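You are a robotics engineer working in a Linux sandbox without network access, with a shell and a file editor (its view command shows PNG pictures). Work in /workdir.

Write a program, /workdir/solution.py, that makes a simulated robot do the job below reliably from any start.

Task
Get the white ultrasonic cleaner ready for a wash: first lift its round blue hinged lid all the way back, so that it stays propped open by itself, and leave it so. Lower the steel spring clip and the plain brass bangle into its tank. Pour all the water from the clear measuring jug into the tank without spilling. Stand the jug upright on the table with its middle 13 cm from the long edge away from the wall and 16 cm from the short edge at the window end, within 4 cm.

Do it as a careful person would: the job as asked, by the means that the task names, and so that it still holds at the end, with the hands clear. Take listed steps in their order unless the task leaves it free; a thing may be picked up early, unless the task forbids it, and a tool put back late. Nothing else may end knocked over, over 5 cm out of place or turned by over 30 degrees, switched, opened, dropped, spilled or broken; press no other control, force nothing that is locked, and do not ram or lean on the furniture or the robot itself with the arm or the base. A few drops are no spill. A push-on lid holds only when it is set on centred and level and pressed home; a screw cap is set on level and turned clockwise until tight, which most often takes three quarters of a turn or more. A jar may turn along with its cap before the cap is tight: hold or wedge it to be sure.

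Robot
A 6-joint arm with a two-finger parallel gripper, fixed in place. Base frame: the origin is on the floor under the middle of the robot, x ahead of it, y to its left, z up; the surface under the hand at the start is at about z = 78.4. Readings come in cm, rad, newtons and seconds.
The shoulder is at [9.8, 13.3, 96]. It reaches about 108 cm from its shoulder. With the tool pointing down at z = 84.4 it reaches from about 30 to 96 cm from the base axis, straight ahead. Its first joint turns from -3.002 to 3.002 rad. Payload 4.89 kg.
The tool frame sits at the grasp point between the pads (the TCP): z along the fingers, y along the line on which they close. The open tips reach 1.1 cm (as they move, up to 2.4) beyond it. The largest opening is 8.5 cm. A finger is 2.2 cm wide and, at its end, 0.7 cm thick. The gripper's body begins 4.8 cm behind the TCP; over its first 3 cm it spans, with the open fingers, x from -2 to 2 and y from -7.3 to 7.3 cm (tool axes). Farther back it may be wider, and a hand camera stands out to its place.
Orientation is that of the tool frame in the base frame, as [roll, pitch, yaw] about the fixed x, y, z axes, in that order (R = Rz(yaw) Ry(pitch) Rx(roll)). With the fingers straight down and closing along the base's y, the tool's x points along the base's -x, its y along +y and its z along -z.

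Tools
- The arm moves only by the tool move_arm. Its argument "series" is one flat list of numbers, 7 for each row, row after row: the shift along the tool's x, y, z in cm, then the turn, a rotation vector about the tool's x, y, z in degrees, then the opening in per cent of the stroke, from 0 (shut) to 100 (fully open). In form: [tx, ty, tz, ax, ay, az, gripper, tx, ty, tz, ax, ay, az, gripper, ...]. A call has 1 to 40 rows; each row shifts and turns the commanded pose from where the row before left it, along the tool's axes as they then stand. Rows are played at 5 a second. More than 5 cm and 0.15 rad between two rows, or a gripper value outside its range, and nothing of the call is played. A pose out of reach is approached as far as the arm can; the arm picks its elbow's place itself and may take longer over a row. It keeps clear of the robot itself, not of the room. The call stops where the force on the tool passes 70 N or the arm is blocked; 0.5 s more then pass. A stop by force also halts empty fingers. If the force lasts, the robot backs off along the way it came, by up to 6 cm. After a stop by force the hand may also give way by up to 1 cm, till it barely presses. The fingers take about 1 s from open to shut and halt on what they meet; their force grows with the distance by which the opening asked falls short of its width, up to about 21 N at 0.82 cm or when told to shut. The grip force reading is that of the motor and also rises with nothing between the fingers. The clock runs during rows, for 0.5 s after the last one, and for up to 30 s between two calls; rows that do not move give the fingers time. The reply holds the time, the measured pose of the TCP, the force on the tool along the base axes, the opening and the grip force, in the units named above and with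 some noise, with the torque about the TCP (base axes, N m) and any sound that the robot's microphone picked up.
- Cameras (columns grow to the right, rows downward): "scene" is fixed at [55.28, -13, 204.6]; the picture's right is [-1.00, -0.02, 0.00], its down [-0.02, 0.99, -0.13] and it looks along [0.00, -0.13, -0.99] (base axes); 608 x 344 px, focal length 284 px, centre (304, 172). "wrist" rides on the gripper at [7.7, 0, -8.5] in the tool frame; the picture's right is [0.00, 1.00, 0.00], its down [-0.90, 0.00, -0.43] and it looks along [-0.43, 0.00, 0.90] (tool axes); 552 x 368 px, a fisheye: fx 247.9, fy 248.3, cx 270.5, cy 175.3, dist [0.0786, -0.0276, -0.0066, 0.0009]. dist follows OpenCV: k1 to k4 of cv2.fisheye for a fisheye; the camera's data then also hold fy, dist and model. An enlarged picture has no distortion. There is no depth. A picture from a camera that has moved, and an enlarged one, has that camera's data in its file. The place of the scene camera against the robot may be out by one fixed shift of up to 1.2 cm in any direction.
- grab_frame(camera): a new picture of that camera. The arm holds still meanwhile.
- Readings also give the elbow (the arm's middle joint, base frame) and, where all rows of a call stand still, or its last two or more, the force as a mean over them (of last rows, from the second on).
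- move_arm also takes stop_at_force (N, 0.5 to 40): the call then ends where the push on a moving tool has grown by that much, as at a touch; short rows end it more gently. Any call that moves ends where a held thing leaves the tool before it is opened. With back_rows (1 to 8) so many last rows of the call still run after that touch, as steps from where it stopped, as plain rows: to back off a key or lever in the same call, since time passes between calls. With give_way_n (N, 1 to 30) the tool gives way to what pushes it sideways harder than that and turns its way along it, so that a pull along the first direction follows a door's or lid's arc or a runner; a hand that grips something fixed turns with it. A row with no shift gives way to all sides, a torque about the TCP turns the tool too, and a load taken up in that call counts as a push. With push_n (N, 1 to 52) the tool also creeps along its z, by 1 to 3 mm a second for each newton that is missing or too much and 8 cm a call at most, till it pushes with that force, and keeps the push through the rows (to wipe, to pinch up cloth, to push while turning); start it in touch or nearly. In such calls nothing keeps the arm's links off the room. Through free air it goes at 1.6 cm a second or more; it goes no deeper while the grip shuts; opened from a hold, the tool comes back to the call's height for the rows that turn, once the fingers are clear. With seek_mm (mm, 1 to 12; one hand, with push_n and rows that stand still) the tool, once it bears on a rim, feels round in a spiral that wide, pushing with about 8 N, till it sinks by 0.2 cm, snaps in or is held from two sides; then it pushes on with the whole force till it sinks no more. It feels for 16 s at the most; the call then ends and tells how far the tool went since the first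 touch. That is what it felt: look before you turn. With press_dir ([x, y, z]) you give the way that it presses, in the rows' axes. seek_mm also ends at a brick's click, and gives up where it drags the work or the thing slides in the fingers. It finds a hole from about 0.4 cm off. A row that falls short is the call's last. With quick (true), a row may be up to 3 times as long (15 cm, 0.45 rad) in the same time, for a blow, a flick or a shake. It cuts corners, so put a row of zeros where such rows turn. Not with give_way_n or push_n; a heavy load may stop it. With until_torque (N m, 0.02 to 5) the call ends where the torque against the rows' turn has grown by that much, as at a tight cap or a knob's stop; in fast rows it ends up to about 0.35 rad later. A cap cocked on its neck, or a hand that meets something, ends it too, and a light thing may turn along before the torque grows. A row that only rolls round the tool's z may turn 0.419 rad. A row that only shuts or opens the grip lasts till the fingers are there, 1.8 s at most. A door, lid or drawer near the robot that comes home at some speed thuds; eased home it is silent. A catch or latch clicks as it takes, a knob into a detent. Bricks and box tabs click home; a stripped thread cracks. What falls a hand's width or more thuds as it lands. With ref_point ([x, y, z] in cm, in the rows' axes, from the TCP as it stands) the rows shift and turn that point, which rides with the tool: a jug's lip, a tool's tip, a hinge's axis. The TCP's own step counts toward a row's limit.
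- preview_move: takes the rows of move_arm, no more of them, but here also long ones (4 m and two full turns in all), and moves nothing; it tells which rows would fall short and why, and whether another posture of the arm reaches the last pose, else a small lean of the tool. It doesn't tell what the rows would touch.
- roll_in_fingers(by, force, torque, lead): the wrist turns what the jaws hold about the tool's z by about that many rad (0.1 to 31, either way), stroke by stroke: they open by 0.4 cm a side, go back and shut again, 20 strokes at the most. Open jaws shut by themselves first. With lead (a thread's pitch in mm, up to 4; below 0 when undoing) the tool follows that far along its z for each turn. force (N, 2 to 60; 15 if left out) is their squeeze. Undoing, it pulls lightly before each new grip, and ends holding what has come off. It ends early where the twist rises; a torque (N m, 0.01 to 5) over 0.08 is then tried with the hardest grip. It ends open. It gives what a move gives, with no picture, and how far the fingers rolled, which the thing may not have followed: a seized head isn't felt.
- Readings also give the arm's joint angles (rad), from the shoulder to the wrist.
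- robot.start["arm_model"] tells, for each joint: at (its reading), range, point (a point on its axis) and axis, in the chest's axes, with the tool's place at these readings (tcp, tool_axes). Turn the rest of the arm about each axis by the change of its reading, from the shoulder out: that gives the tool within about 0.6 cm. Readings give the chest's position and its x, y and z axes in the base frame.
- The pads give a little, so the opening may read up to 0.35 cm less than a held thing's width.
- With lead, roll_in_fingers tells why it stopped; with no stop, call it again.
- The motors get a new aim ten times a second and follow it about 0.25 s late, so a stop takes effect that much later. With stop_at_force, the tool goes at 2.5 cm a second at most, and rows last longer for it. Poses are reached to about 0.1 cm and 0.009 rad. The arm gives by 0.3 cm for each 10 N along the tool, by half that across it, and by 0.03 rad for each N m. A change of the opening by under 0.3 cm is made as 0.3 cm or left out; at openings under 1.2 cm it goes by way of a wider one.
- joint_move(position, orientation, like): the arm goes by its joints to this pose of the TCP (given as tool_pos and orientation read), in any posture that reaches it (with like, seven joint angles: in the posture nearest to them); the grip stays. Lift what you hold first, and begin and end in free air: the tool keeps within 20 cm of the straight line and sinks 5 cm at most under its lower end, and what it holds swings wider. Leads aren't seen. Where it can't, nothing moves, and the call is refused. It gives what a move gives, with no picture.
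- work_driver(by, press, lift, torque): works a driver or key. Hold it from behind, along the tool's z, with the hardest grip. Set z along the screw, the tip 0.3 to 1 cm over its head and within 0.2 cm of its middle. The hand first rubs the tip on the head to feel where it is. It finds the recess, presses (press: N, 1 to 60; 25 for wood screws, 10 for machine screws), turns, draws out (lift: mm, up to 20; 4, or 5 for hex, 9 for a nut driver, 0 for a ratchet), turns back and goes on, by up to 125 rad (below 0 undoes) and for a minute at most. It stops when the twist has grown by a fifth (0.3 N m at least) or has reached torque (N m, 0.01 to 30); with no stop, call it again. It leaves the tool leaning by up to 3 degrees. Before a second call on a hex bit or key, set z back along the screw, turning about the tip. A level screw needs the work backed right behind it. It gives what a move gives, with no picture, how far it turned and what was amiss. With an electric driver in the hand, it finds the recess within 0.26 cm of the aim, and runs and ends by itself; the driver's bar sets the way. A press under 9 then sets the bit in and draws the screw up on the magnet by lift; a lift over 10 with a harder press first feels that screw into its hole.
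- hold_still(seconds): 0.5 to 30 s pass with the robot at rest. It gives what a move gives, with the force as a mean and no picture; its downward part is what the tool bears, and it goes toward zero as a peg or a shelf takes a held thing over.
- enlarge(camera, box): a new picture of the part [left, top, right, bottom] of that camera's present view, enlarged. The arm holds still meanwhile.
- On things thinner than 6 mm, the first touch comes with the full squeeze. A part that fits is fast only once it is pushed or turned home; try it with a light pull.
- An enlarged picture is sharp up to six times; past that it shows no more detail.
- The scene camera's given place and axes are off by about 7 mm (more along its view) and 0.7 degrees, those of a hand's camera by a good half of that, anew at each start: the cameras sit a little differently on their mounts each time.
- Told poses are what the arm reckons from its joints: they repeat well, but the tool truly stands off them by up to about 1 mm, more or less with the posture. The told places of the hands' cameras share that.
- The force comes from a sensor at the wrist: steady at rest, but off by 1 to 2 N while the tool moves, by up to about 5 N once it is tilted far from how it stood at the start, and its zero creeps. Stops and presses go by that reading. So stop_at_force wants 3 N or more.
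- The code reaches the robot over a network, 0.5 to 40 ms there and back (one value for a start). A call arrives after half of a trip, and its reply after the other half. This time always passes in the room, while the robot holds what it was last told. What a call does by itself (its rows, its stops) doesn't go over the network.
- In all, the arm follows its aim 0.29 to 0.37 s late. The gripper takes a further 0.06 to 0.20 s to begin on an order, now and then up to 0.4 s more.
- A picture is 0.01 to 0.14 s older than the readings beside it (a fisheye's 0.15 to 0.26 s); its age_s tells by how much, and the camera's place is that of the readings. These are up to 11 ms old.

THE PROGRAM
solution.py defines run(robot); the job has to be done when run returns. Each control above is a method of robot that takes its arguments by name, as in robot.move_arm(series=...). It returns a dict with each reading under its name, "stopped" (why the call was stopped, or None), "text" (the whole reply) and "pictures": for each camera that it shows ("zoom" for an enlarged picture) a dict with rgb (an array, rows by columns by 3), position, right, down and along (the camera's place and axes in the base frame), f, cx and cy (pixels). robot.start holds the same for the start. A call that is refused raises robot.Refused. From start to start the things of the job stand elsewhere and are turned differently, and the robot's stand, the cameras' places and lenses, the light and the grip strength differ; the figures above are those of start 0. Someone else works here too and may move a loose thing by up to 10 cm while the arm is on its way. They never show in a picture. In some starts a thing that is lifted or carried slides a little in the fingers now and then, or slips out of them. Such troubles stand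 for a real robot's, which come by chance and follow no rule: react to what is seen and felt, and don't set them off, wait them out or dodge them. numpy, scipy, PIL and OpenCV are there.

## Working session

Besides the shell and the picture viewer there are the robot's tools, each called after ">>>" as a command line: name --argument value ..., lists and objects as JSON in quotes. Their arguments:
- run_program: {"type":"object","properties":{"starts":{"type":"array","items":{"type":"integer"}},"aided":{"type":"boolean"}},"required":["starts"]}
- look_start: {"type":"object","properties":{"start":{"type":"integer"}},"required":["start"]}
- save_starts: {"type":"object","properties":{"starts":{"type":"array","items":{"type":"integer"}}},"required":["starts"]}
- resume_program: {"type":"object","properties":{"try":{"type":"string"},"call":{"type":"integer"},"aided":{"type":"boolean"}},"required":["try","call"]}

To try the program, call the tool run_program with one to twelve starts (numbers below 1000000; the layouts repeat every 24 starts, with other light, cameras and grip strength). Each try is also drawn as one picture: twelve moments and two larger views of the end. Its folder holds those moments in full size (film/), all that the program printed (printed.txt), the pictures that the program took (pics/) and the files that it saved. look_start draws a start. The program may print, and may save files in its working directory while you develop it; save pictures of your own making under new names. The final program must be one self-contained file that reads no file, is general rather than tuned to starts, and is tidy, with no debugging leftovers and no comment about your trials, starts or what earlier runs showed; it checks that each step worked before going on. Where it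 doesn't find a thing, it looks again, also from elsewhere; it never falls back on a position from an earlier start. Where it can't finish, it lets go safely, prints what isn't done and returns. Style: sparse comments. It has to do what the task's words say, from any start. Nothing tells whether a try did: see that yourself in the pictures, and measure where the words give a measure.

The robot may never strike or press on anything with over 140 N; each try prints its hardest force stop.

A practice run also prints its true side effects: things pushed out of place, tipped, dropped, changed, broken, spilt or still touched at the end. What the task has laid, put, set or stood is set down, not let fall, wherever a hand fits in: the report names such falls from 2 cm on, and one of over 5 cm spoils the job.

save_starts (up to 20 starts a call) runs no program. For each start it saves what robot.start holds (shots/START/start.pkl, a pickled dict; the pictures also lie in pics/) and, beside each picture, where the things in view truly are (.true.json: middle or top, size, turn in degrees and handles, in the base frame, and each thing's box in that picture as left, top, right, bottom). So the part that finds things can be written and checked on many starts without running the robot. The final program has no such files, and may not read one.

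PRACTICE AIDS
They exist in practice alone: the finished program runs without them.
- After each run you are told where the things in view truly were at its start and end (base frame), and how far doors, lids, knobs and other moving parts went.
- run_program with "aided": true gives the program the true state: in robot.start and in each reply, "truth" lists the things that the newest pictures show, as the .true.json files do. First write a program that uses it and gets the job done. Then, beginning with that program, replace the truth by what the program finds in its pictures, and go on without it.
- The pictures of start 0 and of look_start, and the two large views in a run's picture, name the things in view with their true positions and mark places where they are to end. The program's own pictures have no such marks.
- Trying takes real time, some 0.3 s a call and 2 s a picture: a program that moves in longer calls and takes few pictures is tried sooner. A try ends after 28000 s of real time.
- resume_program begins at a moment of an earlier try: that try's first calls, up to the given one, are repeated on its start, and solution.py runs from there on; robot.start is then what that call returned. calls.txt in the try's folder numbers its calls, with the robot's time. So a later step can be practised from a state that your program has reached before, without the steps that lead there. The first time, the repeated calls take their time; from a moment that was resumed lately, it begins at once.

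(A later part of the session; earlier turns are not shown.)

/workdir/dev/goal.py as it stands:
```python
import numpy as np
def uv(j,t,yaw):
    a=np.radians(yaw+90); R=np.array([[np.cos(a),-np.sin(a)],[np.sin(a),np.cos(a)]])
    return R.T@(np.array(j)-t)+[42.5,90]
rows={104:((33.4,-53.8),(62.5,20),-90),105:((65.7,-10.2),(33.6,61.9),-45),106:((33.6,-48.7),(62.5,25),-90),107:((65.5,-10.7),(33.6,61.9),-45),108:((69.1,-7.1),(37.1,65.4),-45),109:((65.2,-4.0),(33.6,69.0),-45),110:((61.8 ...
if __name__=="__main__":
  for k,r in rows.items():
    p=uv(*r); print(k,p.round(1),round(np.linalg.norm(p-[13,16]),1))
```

View /workdir/runs/036_start108/film.png

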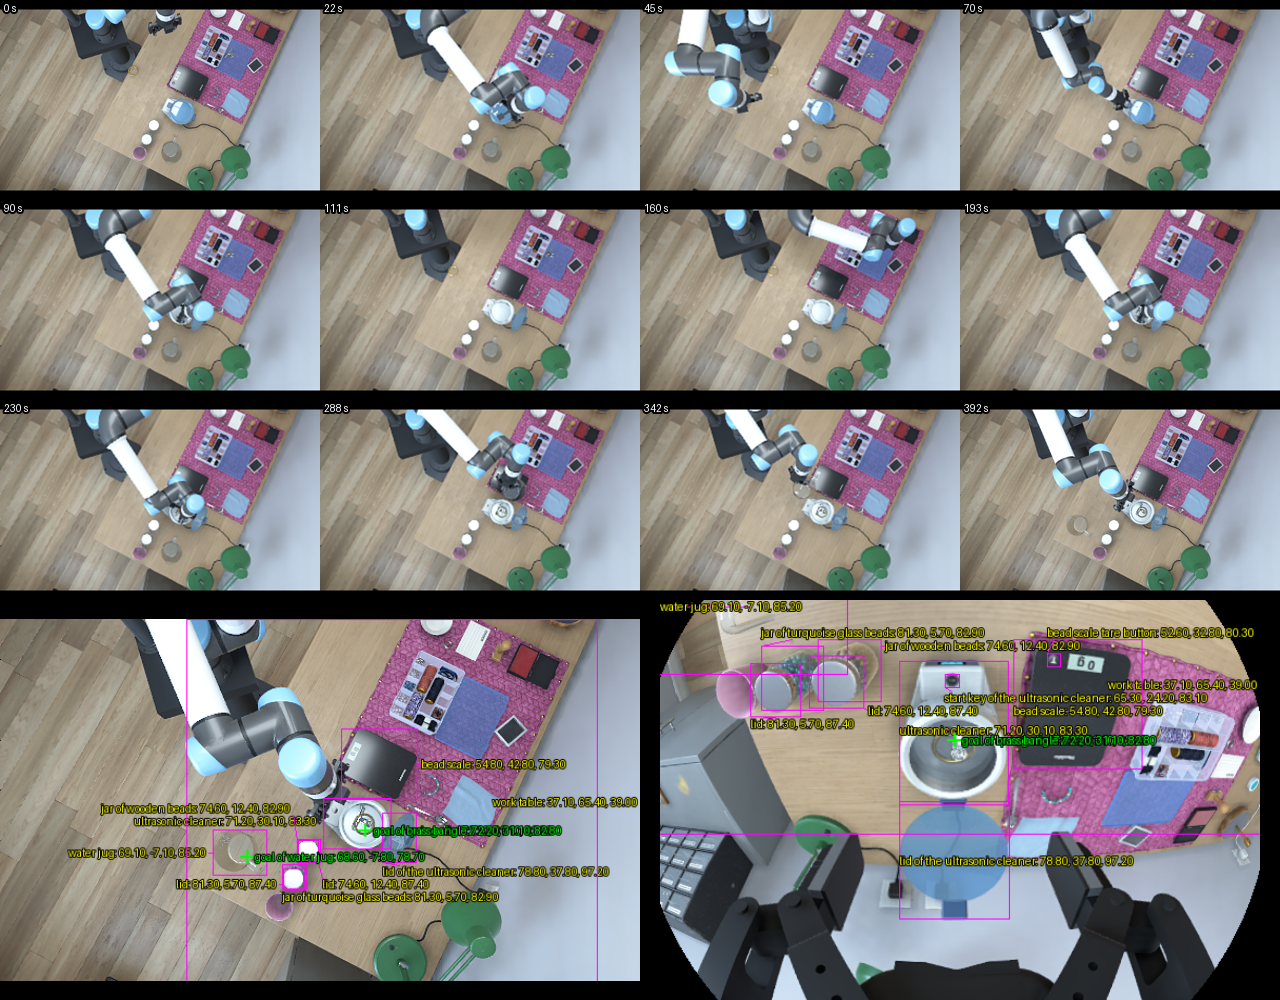

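```bash
cd /workdir && cat > dev/ends.py <<'E'
import sys,glob,cv2,numpy as np
rows=[]
for d in sorted(glob.glob('runs/'+sys.argv[1])):
    z=sorted(glob.glob(d+'/pics/*_zoom.png'))
    ims=[]
    for f in (z[-1],z[-4]):
        im=cv2.imread(f); h,w=im.shape[:2]
        im=cv2.resize(im,(250,250),interpolation=cv2.INTER_AREA)
        ims.append(im)
    t=np.hstack(ims); cv2.putText(t,d.split('start')[-1],(4,18),0,0.6,(0,255,255),2); rows.append(t)
while len(rows)%3: rows.append(rows[0]*0)
cv2.imwrite('dev/ends.png',np.vstack([np.hstack(rows[i:i+3]) for i in range(0,len(rows),3)]))
E
python dev/ends.py '036_*'
```

```text
(no output)
```

View /workdir/dev/ends.png

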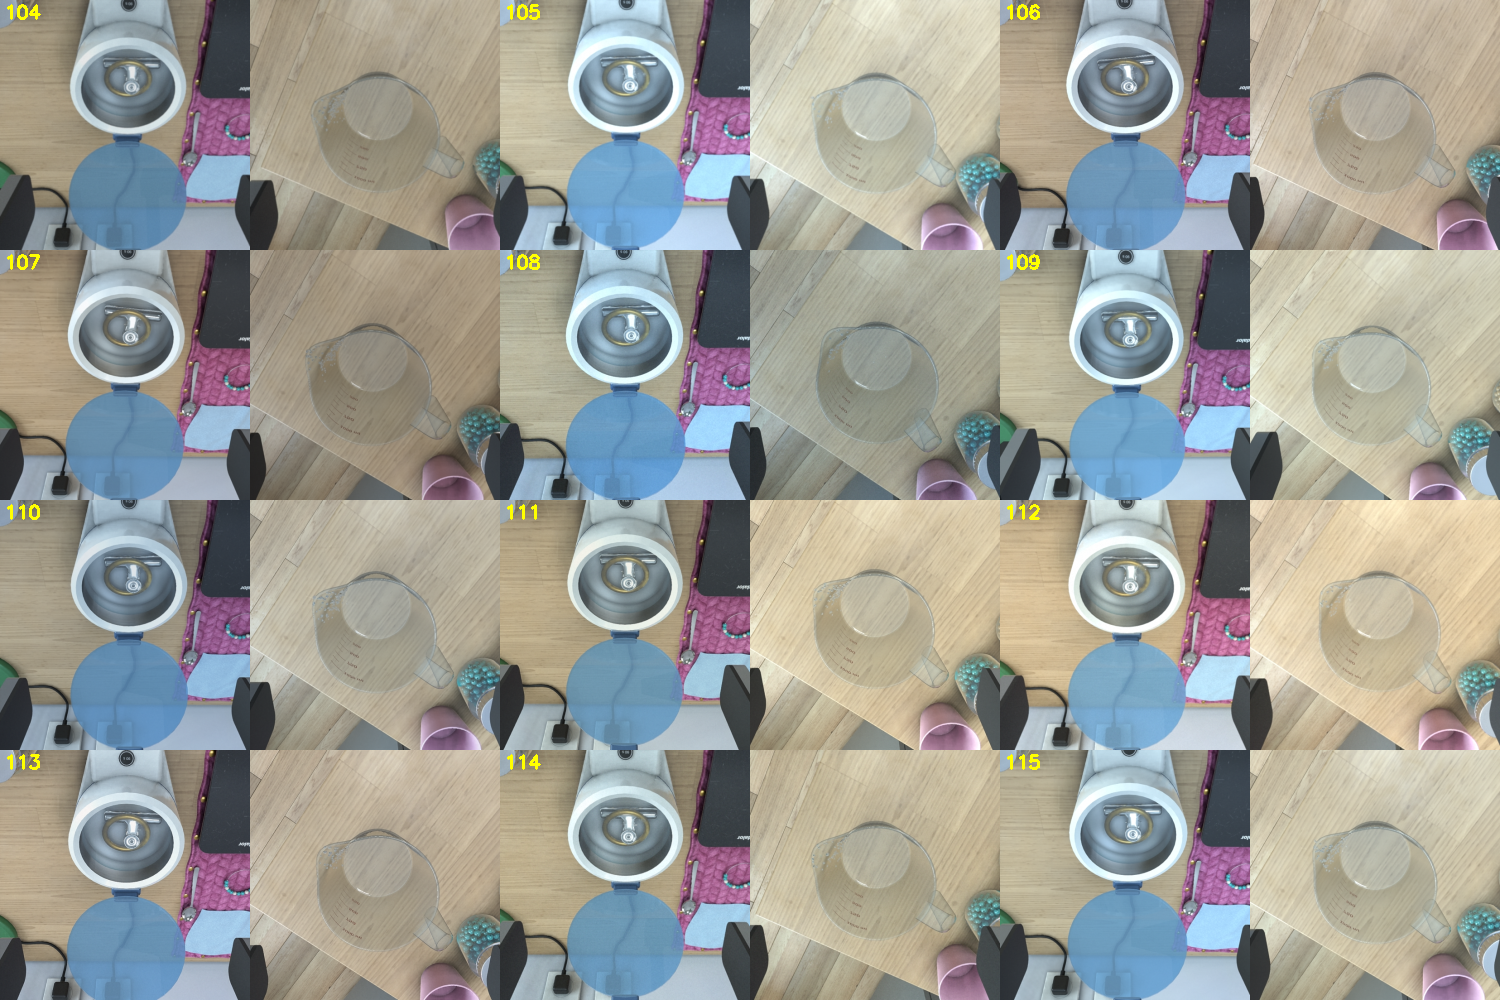

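>>> run_program --starts '[116,117,118,119,120,121,122,123,124,125,126,127]'

```text
start 116: the program ran to its end; ended at 388 s after 223 calls; force stops 0; side effects: none; picture: runs/037_start116/film.png
truly, at the start (base frame, cm): lid of the ultrasonic cleaner middle [68.5, 27.5, 89.0], turned to -0.0 degrees (shut 0.0, open 102.0); spring clip middle [41.8, 72.0, 78.8], turned -45.0 degrees; ultrasonic cleaner middle [67.6, 26.6, 83.3], turned -45.0 degrees; brass bangle middle [45.0, 20.4, 78.4], turned 98.0 degrees; water jug middle [100.0, 11.9, 85.2], turned 166.0 degrees; work table middle [33.6, 61.9, 39.0], turned -45.0 degrees
truly, at the end (base frame, cm): lid of the ultrasonic cleaner middle [75.5, 34.5, 97.2], turned to 102.0 degrees (shut 0.0, open 102.0); ultrasonic cleaner middle [67.6, 26.6, 83.3], turned -45.0 degrees; water jug middle [65.2, -10.7, 85.2], turned 39.0 degrees; work table middle [33.6, 61.9, 39.0], turned -45.0 degrees; lid middle [71.1, 8.8, 87.4], turned -45.0 degrees; start key of the ultrasonic cleaner middle [61.7, 20.8, 83.1], slid to -0.0 (shut 0.0, open 0.2); jar of wooden beads middle [71.1, 8.8, 82.9], turned -45.0 degrees; lid middle [77.8, 2.1, 87.4], turned -45.0 degrees; bead scale tare button middle [49.1, 29.3, 80.3], slid to -0.0 (shut 0.0, open 0.2); jar of turquoise glass beads middle [77.8, 2.1, 82.9], turned -45.0 degrees; bead scale middle [51.3, 39.2, 79.3], turned -45.0 degrees
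truly, parts that move: lid of the ultrasonic cleaner turns from 0 (shut) to 102 (open) degrees: -0 at the start, -0 to 102 on the way, 102 at the end; start key of the ultrasonic cleaner slides from 0 (shut) to 2 (open) mm: -0 at the start, -0 to -0 on the way, -0 at the end; bead scale tare button slides from 0 (shut) to 2 (open) mm: -0 at the start, -0 to -0 on the way, -0 at the end; tray of the UV lamp slides from 0 (shut) to 92 (open) mm: 0 at the start, 0 to 0 on the way, 0 at the end; start key of the UV lamp slides from 0 (shut) to 2 (open) mm: -0 at the start, -0 to -0 on the way, -0 at the end; jaw of the spring clip turns from 0 (shut) to 32 (open) degrees: -0 at the start, -0 to -0 on the way, -0 at the end; desk lamp switch slides from 0 (shut) to 2 (open) mm: -0 at the start, -0 to -0 on the way, -0 at the end
Done: the lid stands open, the clip, the bangle and the water are in the tank, and the jug is at its place.

start 117: the program ran to its end; ended at 444 s after 256 calls; force stops 0; side effects: none; picture: runs/037_start117/film.png
truly, at the start (base frame, cm): lid of the ultrasonic cleaner middle [62.9, -34.0, 89.0], turned to -0.0 degrees (shut 0.0, open 102.0); ultrasonic cleaner middle [61.6, -34.0, 83.3], turned -90.0 degrees; brass bangle middle [40.2, -16.1, 78.4], turned 109.0 degrees; water jug middle [70.8, -65.6, 85.2], turned 170.0 degrees; work table middle [62.5, 15.0, 39.0], turned -90.0 degrees
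truly, at the end (base frame, cm): lid of the ultrasonic cleaner middle [72.7, -34.1, 97.2], turned to 101.3 degrees (shut 0.0, open 102.0); ultrasonic cleaner middle [61.7, -33.9, 83.3], turned -91.0 degrees; water jug middle [32.7, -59.3, 85.2], turned -2.0 degrees; work table middle [62.5, 15.0, 39.0], turned -90.0 degrees; lid middle [51.5, -49.0, 87.4], turned -90.0 degrees; start key of the ultrasonic cleaner middle [53.4, -33.8, 83.1], slid to -0.0 (shut 0.0, open 0.2); jar of wooden beads middle [51.5, -49.0, 82.9], turned -90.0 degrees; lid middle [51.5, -58.5, 87.4], turned -90.0 degrees; bead scale tare button middle [50.4, -19.0, 80.3], slid to -0.0 (shut 0.0, open 0.2); jar of turquoise glass beads middle [51.5, -58.5, 82.9], turned -90.0 degrees; bead scale middle [59.0, -13.5, 79.3], turned -90.0 degrees
truly, parts that move: lid of the ultrasonic cleaner turns from 0 (shut) to 102 (open) degrees: -0 at the start, -0 to 102 on the way, 101.3 at the end; start key of the ultrasonic cleaner slides from 0 (shut) to 2 (open) mm: -0 at the start, -0 to -0 on the way, -0 at the end; bead scale tare button slides from 0 (shut) to 2 (open) mm: -0 at the start, -0 to -0 on the way, -0 at the end; tray of the UV lamp slides from 0 (shut) to 92 (open) mm: 0 at the start, 0 to 0 on the way, 0 at the end; start key of the UV lamp slides from 0 (shut) to 2 (open) mm: -0 at the start, -0 to -0 on the way, -0 at the end; jaw of the spring clip turns from 0 (shut) to 32 (open) degrees: -0 at the start, -0 to -0 on the way, -0 at the end; desk lamp switch slides from 0 (shut) to 2 (open) mm: -0 at the start, -0 to -0 on the way, -0 at the end
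Done: the lid stands open, the clip, the bangle and the water are in the tank, and the jug is at its place.

start 118: the program ran to its end; ended at 410 s after 232 calls; force stops 0; side effects: none; picture: runs/037_start118/film.png
truly, at the start (base frame, cm): lid of the ultrasonic cleaner middle [72.0, 31.1, 89.0], turned to -0.0 degrees (shut 0.0, open 102.0); ultrasonic cleaner middle [71.1, 30.2, 83.3], turned -45.0 degrees; brass bangle middle [51.3, 20.6, 78.4], turned -21.0 degrees; water jug middle [94.1, 17.0, 85.2], turned 137.0 degrees; work table middle [37.1, 65.4, 39.0], turned -45.0 degrees
truly, at the end (base frame, cm): lid of the ultrasonic cleaner middle [79.1, 38.0, 97.2], turned to 102.0 degrees (shut 0.0, open 102.0); ultrasonic cleaner middle [71.1, 30.2, 83.3], turned -46.0 degrees; water jug middle [68.9, -6.5, 85.2], turned 39.0 degrees; work table middle [37.1, 65.4, 39.0], turned -45.0 degrees; lid middle [74.6, 12.4, 87.4], turned -45.0 degrees; start key of the ultrasonic cleaner middle [65.2, 24.4, 83.1], slid to -0.0 (shut 0.0, open 0.2); jar of wooden beads middle [74.6, 12.4, 82.9], turned -45.0 degrees; lid middle [81.3, 5.7, 87.4], turned -45.0 degrees; bead scale tare button middle [52.6, 32.8, 80.3], slid to -0.0 (shut 0.0, open 0.2); jar of turquoise glass beads middle [81.3, 5.7, 82.9], turned -45.0 degrees; bead scale middle [54.8, 42.8, 79.3], turned -45.0 degrees
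truly, parts that move: lid of the ultrasonic cleaner turns from 0 (shut) to 102 (open) degrees: -0 at the start, -0 to 102 on the way, 102 at the end; start key of the ultrasonic cleaner slides from 0 (shut) to 2 (open) mm: -0 at the start, -0 to -0 on the way, -0 at the end; bead scale tare button slides from 0 (shut) to 2 (open) mm: -0 at the start, -0 to -0 on the way, -0 at the end; tray of the UV lamp slides from 0 (shut) to 92 (open) mm: 0 at the start, 0 to 0 on the way, 0 at the end; start key of the UV lamp slides from 0 (shut) to 2 (open) mm: -0 at the start, -0 to -0 on the way, -0 at the end; jaw of the spring clip turns from 0 (shut) to 32 (open) degrees: -0 at the start, -0 to -0 on the way, -0 at the end; desk lamp switch slides from 0 (shut) to 2 (open) mm: -0 at the start, -0 to -0 on the way, -0 at the end
Done: the lid stands open, the clip, the bangle and the water are in the tank, and the jug is at its place.

start 119: the program ran to its end; ended at 458 s after 256 calls; force stops 0; side effects: none; picture: runs/037_start119/film.png
truly, at the start (base frame, cm): lid of the ultrasonic cleaner middle [68.5, 27.5, 89.0], turned to -0.0 degrees (shut 0.0, open 102.0); spring clip middle [41.8, 72.0, 78.8], turned -45.0 degrees; ultrasonic cleaner middle [67.6, 26.6, 83.3], turned -45.0 degrees; brass bangle middle [55.4, 0.2, 78.4], turned 106.0 degrees; water jug middle [88.3, 15.1, 85.2], turned -97.0 degrees; work table middle [33.6, 61.9, 39.0], turned -45.0 degrees
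truly, at the end (base frame, cm): lid of the ultrasonic cleaner middle [75.4, 34.6, 97.2], turned to 101.7 degrees (shut 0.0, open 102.0); ultrasonic cleaner middle [67.7, 26.6, 83.3], turned -44.0 degrees; water jug middle [65.3, -10.4, 85.2], turned 45.0 degrees; work table middle [33.6, 61.9, 39.0], turned -45.0 degrees; lid middle [71.1, 8.9, 87.4], turned -45.0 degrees; start key of the ultrasonic cleaner middle [61.9, 20.7, 83.1], slid to -0.0 (shut 0.0, open 0.2); jar of wooden beads middle [71.1, 8.9, 82.9], turned -45.0 degrees; lid middle [77.8, 2.2, 87.4], turned -45.0 degrees; bead scale tare button middle [49.1, 29.3, 80.3], slid to -0.0 (shut 0.0, open 0.2); jar of turquoise glass beads middle [77.8, 2.2, 82.9], turned -45.0 degrees; bead scale middle [51.2, 39.3, 79.3], turned -45.0 degrees
truly, parts that move: lid of the ultrasonic cleaner turns from 0 (shut) to 102 (open) degrees: -0 at the start, -0 to 102 on the way, 101.7 at the end; start key of the ultrasonic cleaner slides from 0 (shut) to 2 (open) mm: -0 at the start, -0 to -0 on the way, -0 at the end; bead scale tare button slides from 0 (shut) to 2 (open) mm: -0 at the start, -0 to -0 on the way, -0 at the end; tray of the UV lamp slides from 0 (shut) to 92 (open) mm: 0 at the start, 0 to 0 on the way, 0 at the end; start key of the UV lamp slides from 0 (shut) to 2 (open) mm: -0 at the start, -0 to -0 on the way, -0 at the end; jaw of the spring clip turns from 0 (shut) to 32 (open) degrees: -0 at the start, -0 to -0 on the way, -0 at the end; desk lamp switch slides from 0 (shut) to 2 (open) mm: -0 at the start, -0 to -0 on the way, -0 at the end
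Done: the lid stands open, the clip, the bangle and the water are in the tank, and the jug is at its place.

start 120: the program ran to its end; ended at 454 s after 256 calls; force stops 0; side effects: none; picture: runs/037_start120/film.png
truly, at the start (base frame, cm): lid of the ultrasonic cleaner middle [62.9, -24.0, 89.0], turned to -0.0 degrees (shut 0.0, open 102.0); ultrasonic cleaner middle [61.6, -24.0, 83.3], turned -90.0 degrees; brass bangle middle [39.5, -21.9, 78.4], turned 150.0 degrees; water jug middle [70.5, -45.7, 85.2], turned -63.0 degrees; work table middle [62.5, 25.0, 39.0], turned -90.0 degrees
truly, at the end (base frame, cm): lid of the ultrasonic cleaner middle [72.8, -24.0, 97.2], turned to 102.0 degrees (shut 0.0, open 102.0); ultrasonic cleaner middle [61.6, -24.1, 83.3], turned -90.0 degrees; water jug middle [33.6, -49.1, 85.2], turned -2.0 degrees; work table middle [62.5, 25.0, 39.0], turned -90.0 degrees; lid middle [51.5, -39.0, 87.4], turned -90.0 degrees; start key of the ultrasonic cleaner middle [53.3, -24.1, 83.1], slid to -0.0 (shut 0.0, open 0.2); jar of wooden beads middle [51.5, -39.0, 82.9], turned -90.0 degrees; lid middle [51.5, -48.5, 87.4], turned -90.0 degrees; bead scale tare button middle [50.4, -9.0, 80.3], slid to -0.0 (shut 0.0, open 0.2); jar of turquoise glass beads middle [51.5, -48.5, 82.9], turned -90.0 degrees; bead scale middle [59.0, -3.5, 79.3], turned -90.0 degrees
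truly, parts that move: lid of the ultrasonic cleaner turns from 0 (shut) to 102 (open) degrees: -0 at the start, -0 to 102 on the way, 102 at the end; start key of the ultrasonic cleaner slides from 0 (shut) to 2 (open) mm: -0 at the start, -0 to -0 on the way, -0 at the end; bead scale tare button slides from 0 (shut) to 2 (open) mm: -0 at the start, -0 to -0 on the way, -0 at the end; tray of the UV lamp slides from 0 (shut) to 92 (open) mm: 0 at the start, 0 to 0 on the way, 0 at the end; start key of the UV lamp slides from 0 (shut) to 2 (open) mm: -0 at the start, -0 to -0 on the way, -0 at the end; jaw of the spring clip turns from 0 (shut) to 32 (open) degrees: -0 at the start, -0 to -0 on the way, -0 at the end; desk lamp switch slides from 0 (shut) to 2 (open) mm: -0 at the start, -0 to -0 on the way, -0 at the end
Done: the lid stands open, the clip, the bangle and the water are in the tank, and the jug is at its place.

start 121: the program ran to its end; ended at 384 s after 223 calls; force stops 0; side effects: none; picture: runs/037_start121/film.png
truly, at the start (base frame, cm): lid of the ultrasonic cleaner middle [72.0, 24.0, 89.0], turned to -0.0 degrees (shut 0.0, open 102.0); ultrasonic cleaner middle [71.1, 23.1, 83.3], turned -45.0 degrees; brass bangle middle [47.9, -2.2, 78.4], turned 4.0 degrees; water jug middle [99.8, 8.0, 85.2], turned -168.0 degrees; work table middle [37.1, 58.4, 39.0], turned -45.0 degrees
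truly, at the end (base frame, cm): lid of the ultrasonic cleaner middle [79.0, 31.0, 97.2], turned to 102.0 degrees (shut 0.0, open 102.0); ultrasonic cleaner middle [71.1, 23.1, 83.3], turned -45.0 degrees; water jug middle [69.2, -14.1, 85.2], turned 43.0 degrees; work table middle [37.1, 58.4, 39.0], turned -45.0 degrees; lid middle [74.6, 5.3, 87.4], turned -45.0 degrees; start key of the ultrasonic cleaner middle [65.3, 17.2, 83.1], slid to -0.0 (shut 0.0, open 0.2); jar of wooden beads middle [74.6, 5.3, 82.9], turned -45.0 degrees; lid middle [81.3, -1.4, 87.4], turned -45.0 degrees; bead scale tare button middle [52.6, 25.8, 80.3], slid to -0.0 (shut 0.0, open 0.2); jar of turquoise glass beads middle [81.3, -1.4, 82.9], turned -45.0 degrees; bead scale middle [54.8, 35.7, 79.3], turned -45.0 degrees
truly, parts that move: lid of the ultrasonic cleaner turns from 0 (shut) to 102 (open) degrees: -0 at the start, -0 to 102 on the way, 102 at the end; start key of the ultrasonic cleaner slides from 0 (shut) to 2 (open) mm: -0 at the start, -0 to -0 on the way, -0 at the end; bead scale tare button slides from 0 (shut) to 2 (open) mm: -0 at the start, -0 to -0 on the way, -0 at the end; tray of the UV lamp slides from 0 (shut) to 92 (open) mm: 0 at the start, 0 to 0 on the way, 0 at the end; start key of the UV lamp slides from 0 (shut) to 2 (open) mm: -0 at the start, -0 to -0 on the way, -0 at the end; jaw of the spring clip turns from 0 (shut) to 32 (open) degrees: -0 at the start, -0 to -0 on the way, -0 at the end; desk lamp switch slides from 0 (shut) to 2 (open) mm: -0 at the start, -0 to -0 on the way, -0 at the end
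Done: the lid stands open, the clip, the bangle and the water are in the tank, and the jug is at its place.

start 122: the program ran to its end; ended at 396 s after 223 calls; force stops 0; side effects: none; picture: runs/037_start122/film.png
truly, at the start (base frame, cm): lid of the ultrasonic cleaner middle [62.9, -29.0, 89.0], turned to -0.0 degrees (shut 0.0, open 102.0); spring clip middle [75.5, 21.3, 78.8], turned -90.0 degrees; ultrasonic cleaner middle [61.6, -29.0, 83.3], turned -90.0 degrees; brass bangle middle [41.2, -36.4, 78.4], turned 118.0 degrees; water jug middle [68.0, -58.1, 85.2], turned 24.0 degrees; work table middle [62.5, 20.0, 39.0], turned -90.0 degrees
truly, at the end (base frame, cm): lid of the ultrasonic cleaner middle [72.7, -29.0, 97.2], turned to 102.0 degrees (shut 0.0, open 102.0); ultrasonic cleaner middle [61.6, -29.0, 83.3], turned -90.0 degrees; water jug middle [33.4, -54.2, 85.2], turned -1.0 degrees; work table middle [62.5, 20.0, 39.0], turned -90.0 degrees; lid middle [51.5, -44.0, 87.4], turned -90.0 degrees; start key of the ultrasonic cleaner middle [53.3, -29.0, 83.1], slid to -0.0 (shut 0.0, open 0.2); jar of wooden beads middle [51.5, -44.0, 82.9], turned -90.0 degrees; lid middle [51.5, -53.5, 87.4], turned -90.0 degrees; bead scale tare button middle [50.4, -14.0, 80.3], slid to -0.0 (shut 0.0, open 0.2); jar of turquoise glass beads middle [51.5, -53.5, 82.9], turned -90.0 degrees; bead scale middle [59.0, -8.5, 79.3], turned -90.0 degrees
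truly, parts that move: lid of the ultrasonic cleaner turns from 0 (shut) to 102 (open) degrees: -0 at the start, -0 to 102 on the way, 102 at the end; start key of the ultrasonic cleaner slides from 0 (shut) to 2 (open) mm: -0 at the start, -0 to -0 on the way, -0 at the end; bead scale tare button slides from 0 (shut) to 2 (open) mm: -0 at the start, -0 to -0 on the way, -0 at the end; start key of the UV lamp slides from 0 (shut) to 2 (open) mm: -0 at the start, -0 to -0 on the way, -0 at the end; tray of the UV lamp slides from 0 (shut) to 92 (open) mm: 0 at the start, 0 to 0 on the way, 0 at the end; jaw of the spring clip turns from 0 (shut) to 32 (open) degrees: -0 at the start, -0 to -0 on the way, -0 at the end; desk lamp switch slides from 0 (shut) to 2 (open) mm: -0 at the start, -0 to -0 on the way, -0 at the end
Done: the lid stands open, the clip, the bangle and the water are in the tank, and the jug is at its place.

start 123: the program ran to its end; ended at 392 s after 223 calls; force stops 0; side effects: none; picture: runs/037_start123/film.png
truly, at the start (base frame, cm): lid of the ultrasonic cleaner middle [68.5, 34.6, 89.0], turned to -0.0 degrees (shut 0.0, open 102.0); spring clip middle [41.8, 79.1, 78.8], turned -45.0 degrees; ultrasonic cleaner middle [67.6, 33.7, 83.3], turned -45.0 degrees; brass bangle middle [42.8, 21.6, 78.4], turned -158.0 degrees; water jug middle [92.2, 24.3, 85.2], turned 177.0 degrees; work table middle [33.6, 68.9, 39.0], turned -45.0 degrees
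truly, at the end (base frame, cm): lid of the ultrasonic cleaner middle [75.5, 41.6, 97.2], turned to 102.0 degrees (shut 0.0, open 102.0); ultrasonic cleaner middle [67.6, 33.7, 83.3], turned -45.0 degrees; water jug middle [65.3, -3.5, 85.2], turned 35.0 degrees; work table middle [33.6, 68.9, 39.0], turned -45.0 degrees; lid middle [71.1, 15.9, 87.4], turned -45.0 degrees; start key of the ultrasonic cleaner middle [61.7, 27.9, 83.1], slid to -0.0 (shut 0.0, open 0.2); jar of wooden beads middle [71.1, 15.9, 82.9], turned -45.0 degrees; lid middle [77.8, 9.2, 87.4], turned -45.0 degrees; bead scale tare button middle [49.1, 36.3, 80.3], slid to -0.0 (shut 0.0, open 0.2); jar of turquoise glass beads middle [77.8, 9.2, 82.9], turned -45.0 degrees; bead scale middle [51.3, 46.3, 79.3], turned -45.0 degrees
truly, parts that move: lid of the ultrasonic cleaner turns from 0 (shut) to 102 (open) degrees: -0 at the start, -0 to 102 on the way, 102 at the end; start key of the ultrasonic cleaner slides from 0 (shut) to 2 (open) mm: -0 at the start, -0 to -0 on the way, -0 at the end; bead scale tare button slides from 0 (shut) to 2 (open) mm: -0 at the start, -0 to -0 on the way, -0 at the end; tray of the UV lamp slides from 0 (shut) to 92 (open) mm: 0 at the start, 0 to 0 on the way, 0 at the end; start key of the UV lamp slides from 0 (shut) to 2 (open) mm: -0 at the start, -0 to -0 on the way, -0 at the end; jaw of the spring clip turns from 0 (shut) to 32 (open) degrees: -0 at the start, -0 to -0 on the way, -0 at the end; desk lamp switch slides from 0 (shut) to 2 (open) mm: -0 at the start, -0 to -0 on the way, -0 at the end
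Done: the lid stands open, the clip, the bangle and the water are in the tank, and the jug is at its place.

start 124: the program ran to its end; ended at 395 s after 223 calls; force stops 0; side effects: none; picture: runs/037_start124/film.png
truly, at the start (base frame, cm): lid of the ultrasonic cleaner middle [62.9, -24.0, 89.0], turned to -0.0 degrees (shut 0.0, open 102.0); spring clip middle [75.5, 26.4, 78.8], turned -90.0 degrees; ultrasonic cleaner middle [61.6, -24.0, 83.3], turned -90.0 degrees; brass bangle middle [28.0, -30.5, 78.4], turned 5.0 degrees; water jug middle [68.4, -55.8, 85.2], turned 104.0 degrees; work table middle [62.5, 25.0, 39.0], turned -90.0 degrees; lid middle [51.5, -39.0, 87.4], turned -90.0 degrees
truly, at the end (base frame, cm): lid of the ultrasonic cleaner middle [72.7, -24.1, 97.2], turned to 100.8 degrees (shut 0.0, open 102.0); ultrasonic cleaner middle [61.7, -23.9, 83.3], turned -91.0 degrees; water jug middle [34.4, -48.7, 85.2], turned -5.0 degrees; work table middle [62.5, 25.0, 39.0], turned -90.0 degrees; lid middle [51.5, -39.0, 87.4], turned -90.0 degrees; start key of the ultrasonic cleaner middle [53.4, -23.8, 83.1], slid to -0.0 (shut 0.0, open 0.2); jar of wooden beads middle [51.5, -39.0, 82.9], turned -90.0 degrees; lid middle [51.5, -48.5, 87.4], turned -90.0 degrees; bead scale tare button middle [50.4, -9.0, 80.3], slid to -0.0 (shut 0.0, open 0.2); jar of turquoise glass beads middle [51.5, -48.5, 82.9], turned -90.0 degrees; bead scale middle [59.0, -3.5, 79.3], turned -90.0 degrees
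truly, parts that move: lid of the ultrasonic cleaner turns from 0 (shut) to 102 (open) degrees: -0 at the start, -0 to 102 on the way, 100.8 at the end; start key of the ultrasonic cleaner slides from 0 (shut) to 2 (open) mm: -0 at the start, -0 to -0 on the way, -0 at the end; bead scale tare button slides from 0 (shut) to 2 (open) mm: -0 at the start, -0 to -0 on the way, -0 at the end; tray of the UV lamp slides from 0 (shut) to 92 (open) mm: 0 at the start, 0 to 0 on the way, 0 at the end; start key of the UV lamp slides from 0 (shut) to 2 (open) mm: -0 at the start, -0 to -0 on the way, -0 at the end; jaw of the spring clip turns from 0 (shut) to 32 (open) degrees: -0 at the start, -0 to -0 on the way, -0 at the end; desk lamp switch slides from 0 (shut) to 2 (open) mm: -0 at the start, -0 to -0 on the way, -0 at the end
Done: the lid stands open, the clip, the bangle and the water are in the tank, and the jug is at its place.

start 125: the program ran to its end; ended at 388 s after 223 calls; force stops 0; side effects: none; picture: runs/037_start125/film.png
truly, at the start (base frame, cm): lid of the ultrasonic cleaner middle [68.5, 27.5, 89.0], turned to -0.0 degrees (shut 0.0, open 102.0); spring clip middle [41.8, 72.0, 78.8], turned -45.0 degrees; ultrasonic cleaner middle [67.6, 26.6, 83.3], turned -45.0 degrees; brass bangle middle [33.9, 7.2, 78.4], turned -10.0 degrees; water jug middle [95.0, 14.5, 85.2], turned 148.0 degrees; work table middle [33.6, 61.9, 39.0], turned -45.0 degrees
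truly, at the end (base frame, cm): lid of the ultrasonic cleaner middle [75.4, 34.6, 97.2], turned to 101.8 degrees (shut 0.0, open 102.0); ultrasonic cleaner middle [67.7, 26.6, 83.3], turned -44.0 degrees; water jug middle [65.3, -10.5, 85.2], turned 38.0 degrees; work table middle [33.6, 61.9, 39.0], turned -45.0 degrees; lid middle [71.1, 8.9, 87.4], turned -45.0 degrees; start key of the ultrasonic cleaner middle [61.9, 20.6, 83.1], slid to -0.0 (shut 0.0, open 0.2); jar of wooden beads middle [71.1, 8.9, 82.9], turned -45.0 degrees; lid middle [77.8, 2.2, 87.4], turned -45.0 degrees; bead scale tare button middle [49.1, 29.3, 80.3], slid to -0.0 (shut 0.0, open 0.2); jar of turquoise glass beads middle [77.8, 2.2, 82.9], turned -45.0 degrees; bead scale middle [51.2, 39.3, 79.3], turned -45.0 degrees
truly, parts that move: lid of the ultrasonic cleaner turns from 0 (shut) to 102 (open) degrees: -0 at the start, -0 to 102 on the way, 101.8 at the end; start key of the ultrasonic cleaner slides from 0 (shut) to 2 (open) mm: -0 at the start, -0 to -0 on the way, -0 at the end; bead scale tare button slides from 0 (shut) to 2 (open) mm: -0 at the start, -0 to -0 on the way, -0 at the end; tray of the UV lamp slides from 0 (shut) to 92 (open) mm: 0 at the start, 0 to 0 on the way, 0 at the end; start key of the UV lamp slides from 0 (shut) to 2 (open) mm: -0 at the start, -0 to -0 on the way, -0 at the end; jaw of the spring clip turns from 0 (shut) to 32 (open) degrees: -0 at the start, -0 to -0 on the way, -0 at the end; desk lamp switch slides from 0 (shut) to 2 (open) mm: -0 at the start, -0 to -0 on the way, -0 at the end
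Done: the lid stands open, the clip, the bangle and the water are in the tank, and the jug is at its place.

start 126: the program ran to its end; ended at 447 s after 256 calls; force stops 0; side effects: none; picture: runs/037_start126/film.png
truly, at the start (base frame, cm): lid of the ultrasonic cleaner middle [68.5, 27.5, 89.0], turned to -0.0 degrees (shut 0.0, open 102.0); spring clip middle [41.8, 72.0, 78.8], turned -45.0 degrees; ultrasonic cleaner middle [67.6, 26.6, 83.3], turned -45.0 degrees; brass bangle middle [53.7, -0.7, 78.4], turned -68.0 degrees; water jug middle [99.2, 9.3, 85.2], turned -140.0 degrees; work table middle [33.6, 61.9, 39.0], turned -45.0 degrees
truly, at the end (base frame, cm): lid of the ultrasonic cleaner middle [75.5, 34.5, 97.2], turned to 102.0 degrees (shut 0.0, open 102.0); ultrasonic cleaner middle [67.6, 26.6, 83.3], turned -45.0 degrees; water jug middle [65.5, -10.8, 85.2], turned 36.0 degrees; work table middle [33.6, 61.9, 39.0], turned -45.0 degrees; lid middle [71.1, 8.8, 87.4], turned -45.0 degrees; start key of the ultrasonic cleaner middle [61.8, 20.7, 83.1], slid to -0.0 (shut 0.0, open 0.2); jar of wooden beads middle [71.1, 8.8, 82.9], turned -45.0 degrees; lid middle [77.8, 2.1, 87.4], turned -45.0 degrees; bead scale tare button middle [49.1, 29.3, 80.3], slid to -0.0 (shut 0.0, open 0.2); jar of turquoise glass beads middle [77.8, 2.1, 82.9], turned -45.0 degrees; bead scale middle [51.3, 39.2, 79.3], turned -45.0 degrees
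truly, parts that move: lid of the ultrasonic cleaner turns from 0 (shut) to 102 (open) degrees: -0 at the start, -0 to 102 on the way, 102 at the end; start key of the ultrasonic cleaner slides from 0 (shut) to 2 (open) mm: -0 at the start, -0 to -0 on the way, -0 at the end; bead scale tare button slides from 0 (shut) to 2 (open) mm: -0 at the start, -0 to -0 on the way, -0 at the end; tray of the UV lamp slides from 0 (shut) to 92 (open) mm: 0 at the start, 0 to 0 on the way, 0 at the end; start key of the UV lamp slides from 0 (shut) to 2 (open) mm: -0 at the start, -0 to -0 on the way, -0 at the end; jaw of the spring clip turns from 0 (shut) to 32 (open) degrees: -0 at the start, -0 to -0 on the way, -0 at the end; desk lamp switch slides from 0 (shut) to 2 (open) mm: -0 at the start, -0 to -0 on the way, -0 at the end
Done: the lid stands open, the clip, the bangle and the water are in the tank, and the jug is at its place.

start 127: the program ran to its end; ended at 391 s after 223 calls; force stops 0; side effects: none; picture: runs/037_start127/film.png
truly, at the start (base frame, cm): lid of the ultrasonic cleaner middle [65.0, 31.1, 89.0], turned to -0.0 degrees (shut 0.0, open 102.0); spring clip middle [38.2, 75.6, 78.8], turned -45.0 degrees; ultrasonic cleaner middle [64.1, 30.1, 83.3], turned -45.0 degrees; brass bangle middle [53.7, 9.5, 78.4], turned 101.0 degrees; water jug middle [87.8, 21.1, 85.2], turned 159.0 degrees; work table middle [30.0, 65.4, 39.0], turned -45.0 degrees
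truly, at the end (base frame, cm): lid of the ultrasonic cleaner middle [71.9, 38.0, 97.2], turned to 102.0 degrees (shut 0.0, open 102.0); ultrasonic cleaner middle [64.1, 30.1, 83.3], turned -45.0 degrees; water jug middle [62.2, -6.5, 85.2], turned 42.0 degrees; work table middle [30.0, 65.4, 39.0], turned -45.0 degrees; lid middle [67.5, 12.4, 87.4], turned -45.0 degrees; start key of the ultrasonic cleaner middle [58.2, 24.3, 83.1], slid to -0.0 (shut 0.0, open 0.2); jar of wooden beads middle [67.5, 12.4, 82.9], turned -45.0 degrees; lid middle [74.2, 5.7, 87.4], turned -45.0 degrees; bead scale tare button middle [45.5, 32.8, 80.3], slid to -0.0 (shut 0.0, open 0.2); jar of turquoise glass beads middle [74.2, 5.7, 82.9], turned -45.0 degrees; bead scale middle [47.7, 42.8, 79.3], turned -45.0 degrees
truly, parts that move: lid of the ultrasonic cleaner turns from 0 (shut) to 102 (open) degrees: -0 at the start, -0 to 102 on the way, 102 at the end; start key of the ultrasonic cleaner slides from 0 (shut) to 2 (open) mm: -0 at the start, -0 to -0 on the way, -0 at the end; bead scale tare button slides from 0 (shut) to 2 (open) mm: -0 at the start, -0 to -0 on the way, -0 at the end; tray of the UV lamp slides from 0 (shut) to 92 (open) mm: 0 at the start, 0 to 0 on the way, 0 at the end; start key of the UV lamp slides from 0 (shut) to 2 (open) mm: -0 at the start, -0 to -0 on the way, -0 at the end; jaw of the spring clip turns from 0 (shut) to 32 (open) degrees: -0 at the start, -0 to -0 on the way, -0 at the end; desk lamp switch slides from 0 (shut) to 2 (open) mm: -0 at the start, -0 to -0 on the way, -0 at the end
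Done: the lid stands open, the clip, the bangle and the water are in the tank, and the jug is at its place.
```

```bash
cd /workdir && python - <<'E'
import sys; sys.path.insert(0,'dev')
from goal import *
rows={116:((65.2,-10.7),(33.6,61.9),-45),117:((32.7,-59.3),(62.5,15),-90),118:((68.9,-6.5),(37.1,65.4),-45),119:((65.3,-10.4),(33.6,61.9),-45),120:((33.6,-49.1),(62.5,25),-90),121:((69.2,-14.1),(37.1,58.4),-45),122:((33.4,-54.2),(62.5,20),-90),123:((65.3,-3.5),(33.6,68.9),-45),124:((34.4,-48.7),(62.5,25),-90),125:((65.3,-10.5),(33.6,61.9),-45),126:((65.5,-10.8),(33.6,61.9),-45),127:((62.2,-6.5),(30.0,65.4),-45)}
for k,r in rows.items():
    p=uv(*r); print(k,p.round(1),round(np.linalg.norm(p-[13,16]),1))
E
python dev/ends.py '037_*'; cat runs/03[67]_*/printed.txt | sort | uniq -c; diff <(cut -c1-60 runs/037_start118/calls.txt | awk '{print $3,$4}' | head -140) <(cut -c1-60 runs/037_start116/calls.txt | awk '{print $3,$4}' | head -140) | head -20; head -5 runs/037_start118/calls.txt; cmp solution.py runs/037_start127/solution.py && echo same
```

```text
116 [13.5 16.3] 0.6
117 [12.7 15.7] 0.4
118 [14.1 16.7] 1.3
119 [13.8 16.5] 0.9
120 [13.6 15.9] 0.6
121 [13.9 16. ] 0.9
122 [13.4 15.8] 0.4
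123 [13.7 16.4] 0.8
124 [14.4 16.3] 1.4
125 [13.7 16.4] 0.8
126 [13.7 16. ] 0.7
127 [14.4 16.4] 1.5
     24 Done: the lid stands open, the clip, the bangle and the water are in the tank, and the jug is at its place.
39,47d38
< s hold_still
< s grab_frame
< s move_arm
< s hold_still
< s grab_frame
< s move_arm
< s hold_still
< s grab_frame
< s move_arm
140a132,140
> s move_arm
> s move_arm
> s move_arm
> s move_arm
> s move_arm
> s move_arm
> s move_arm
> s hold_still
> s enlarge
1 0.9 s move_arm
2 5.0 s move_arm
3 6.0 s hold_still
4 6.1 s enlarge
5 11.4 s move_arm
same
```

View /workdir/dev/ends.png

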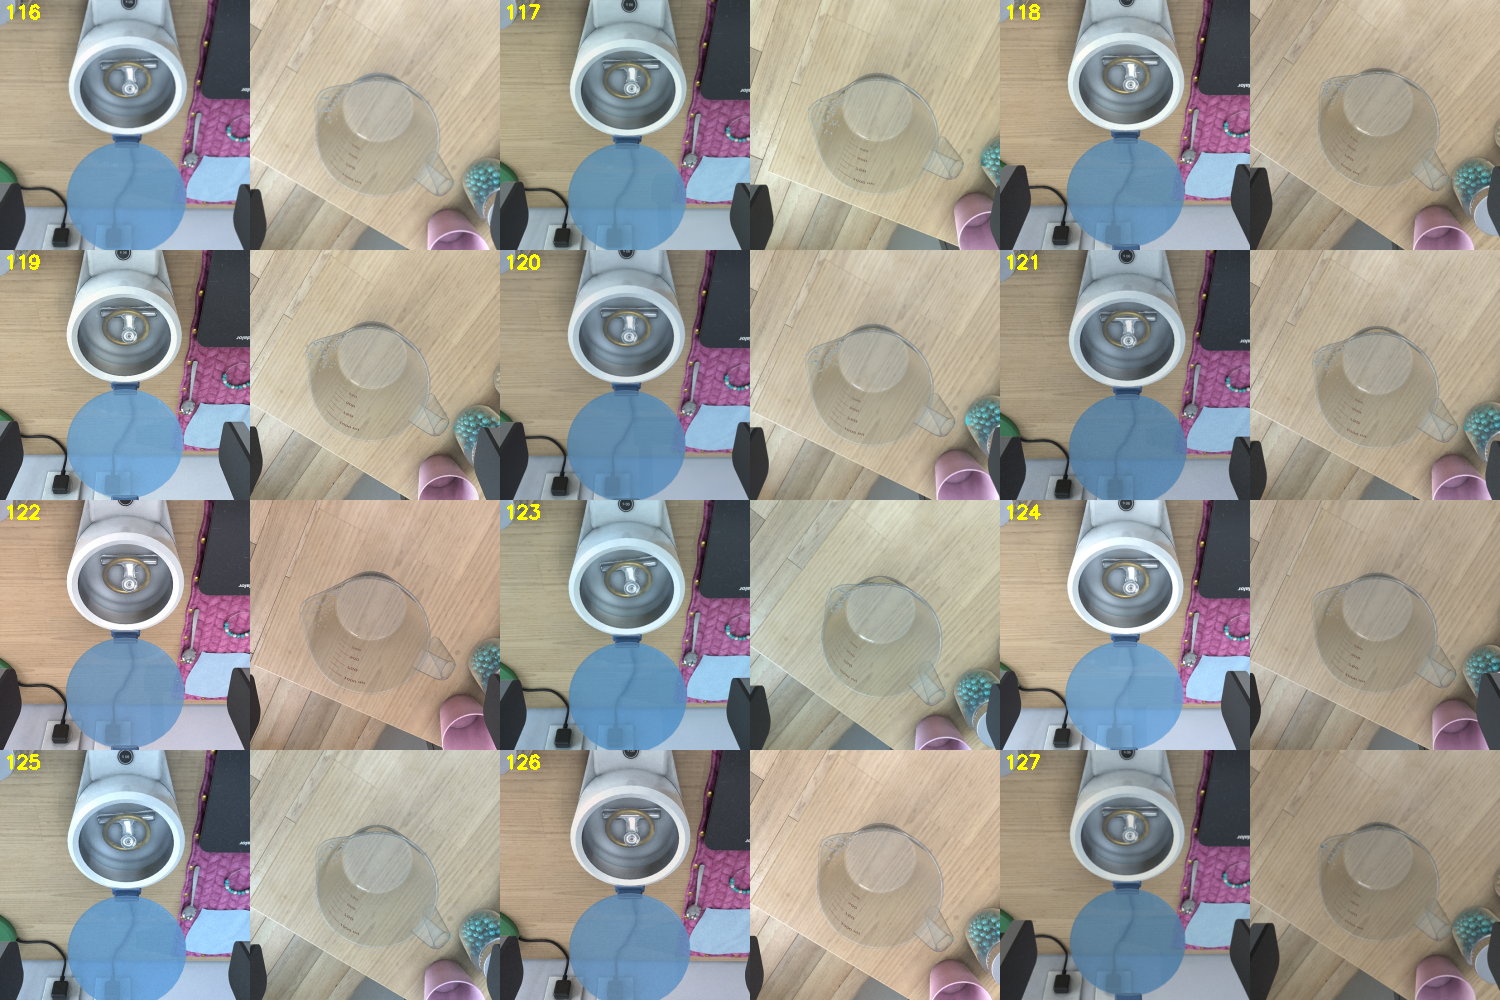

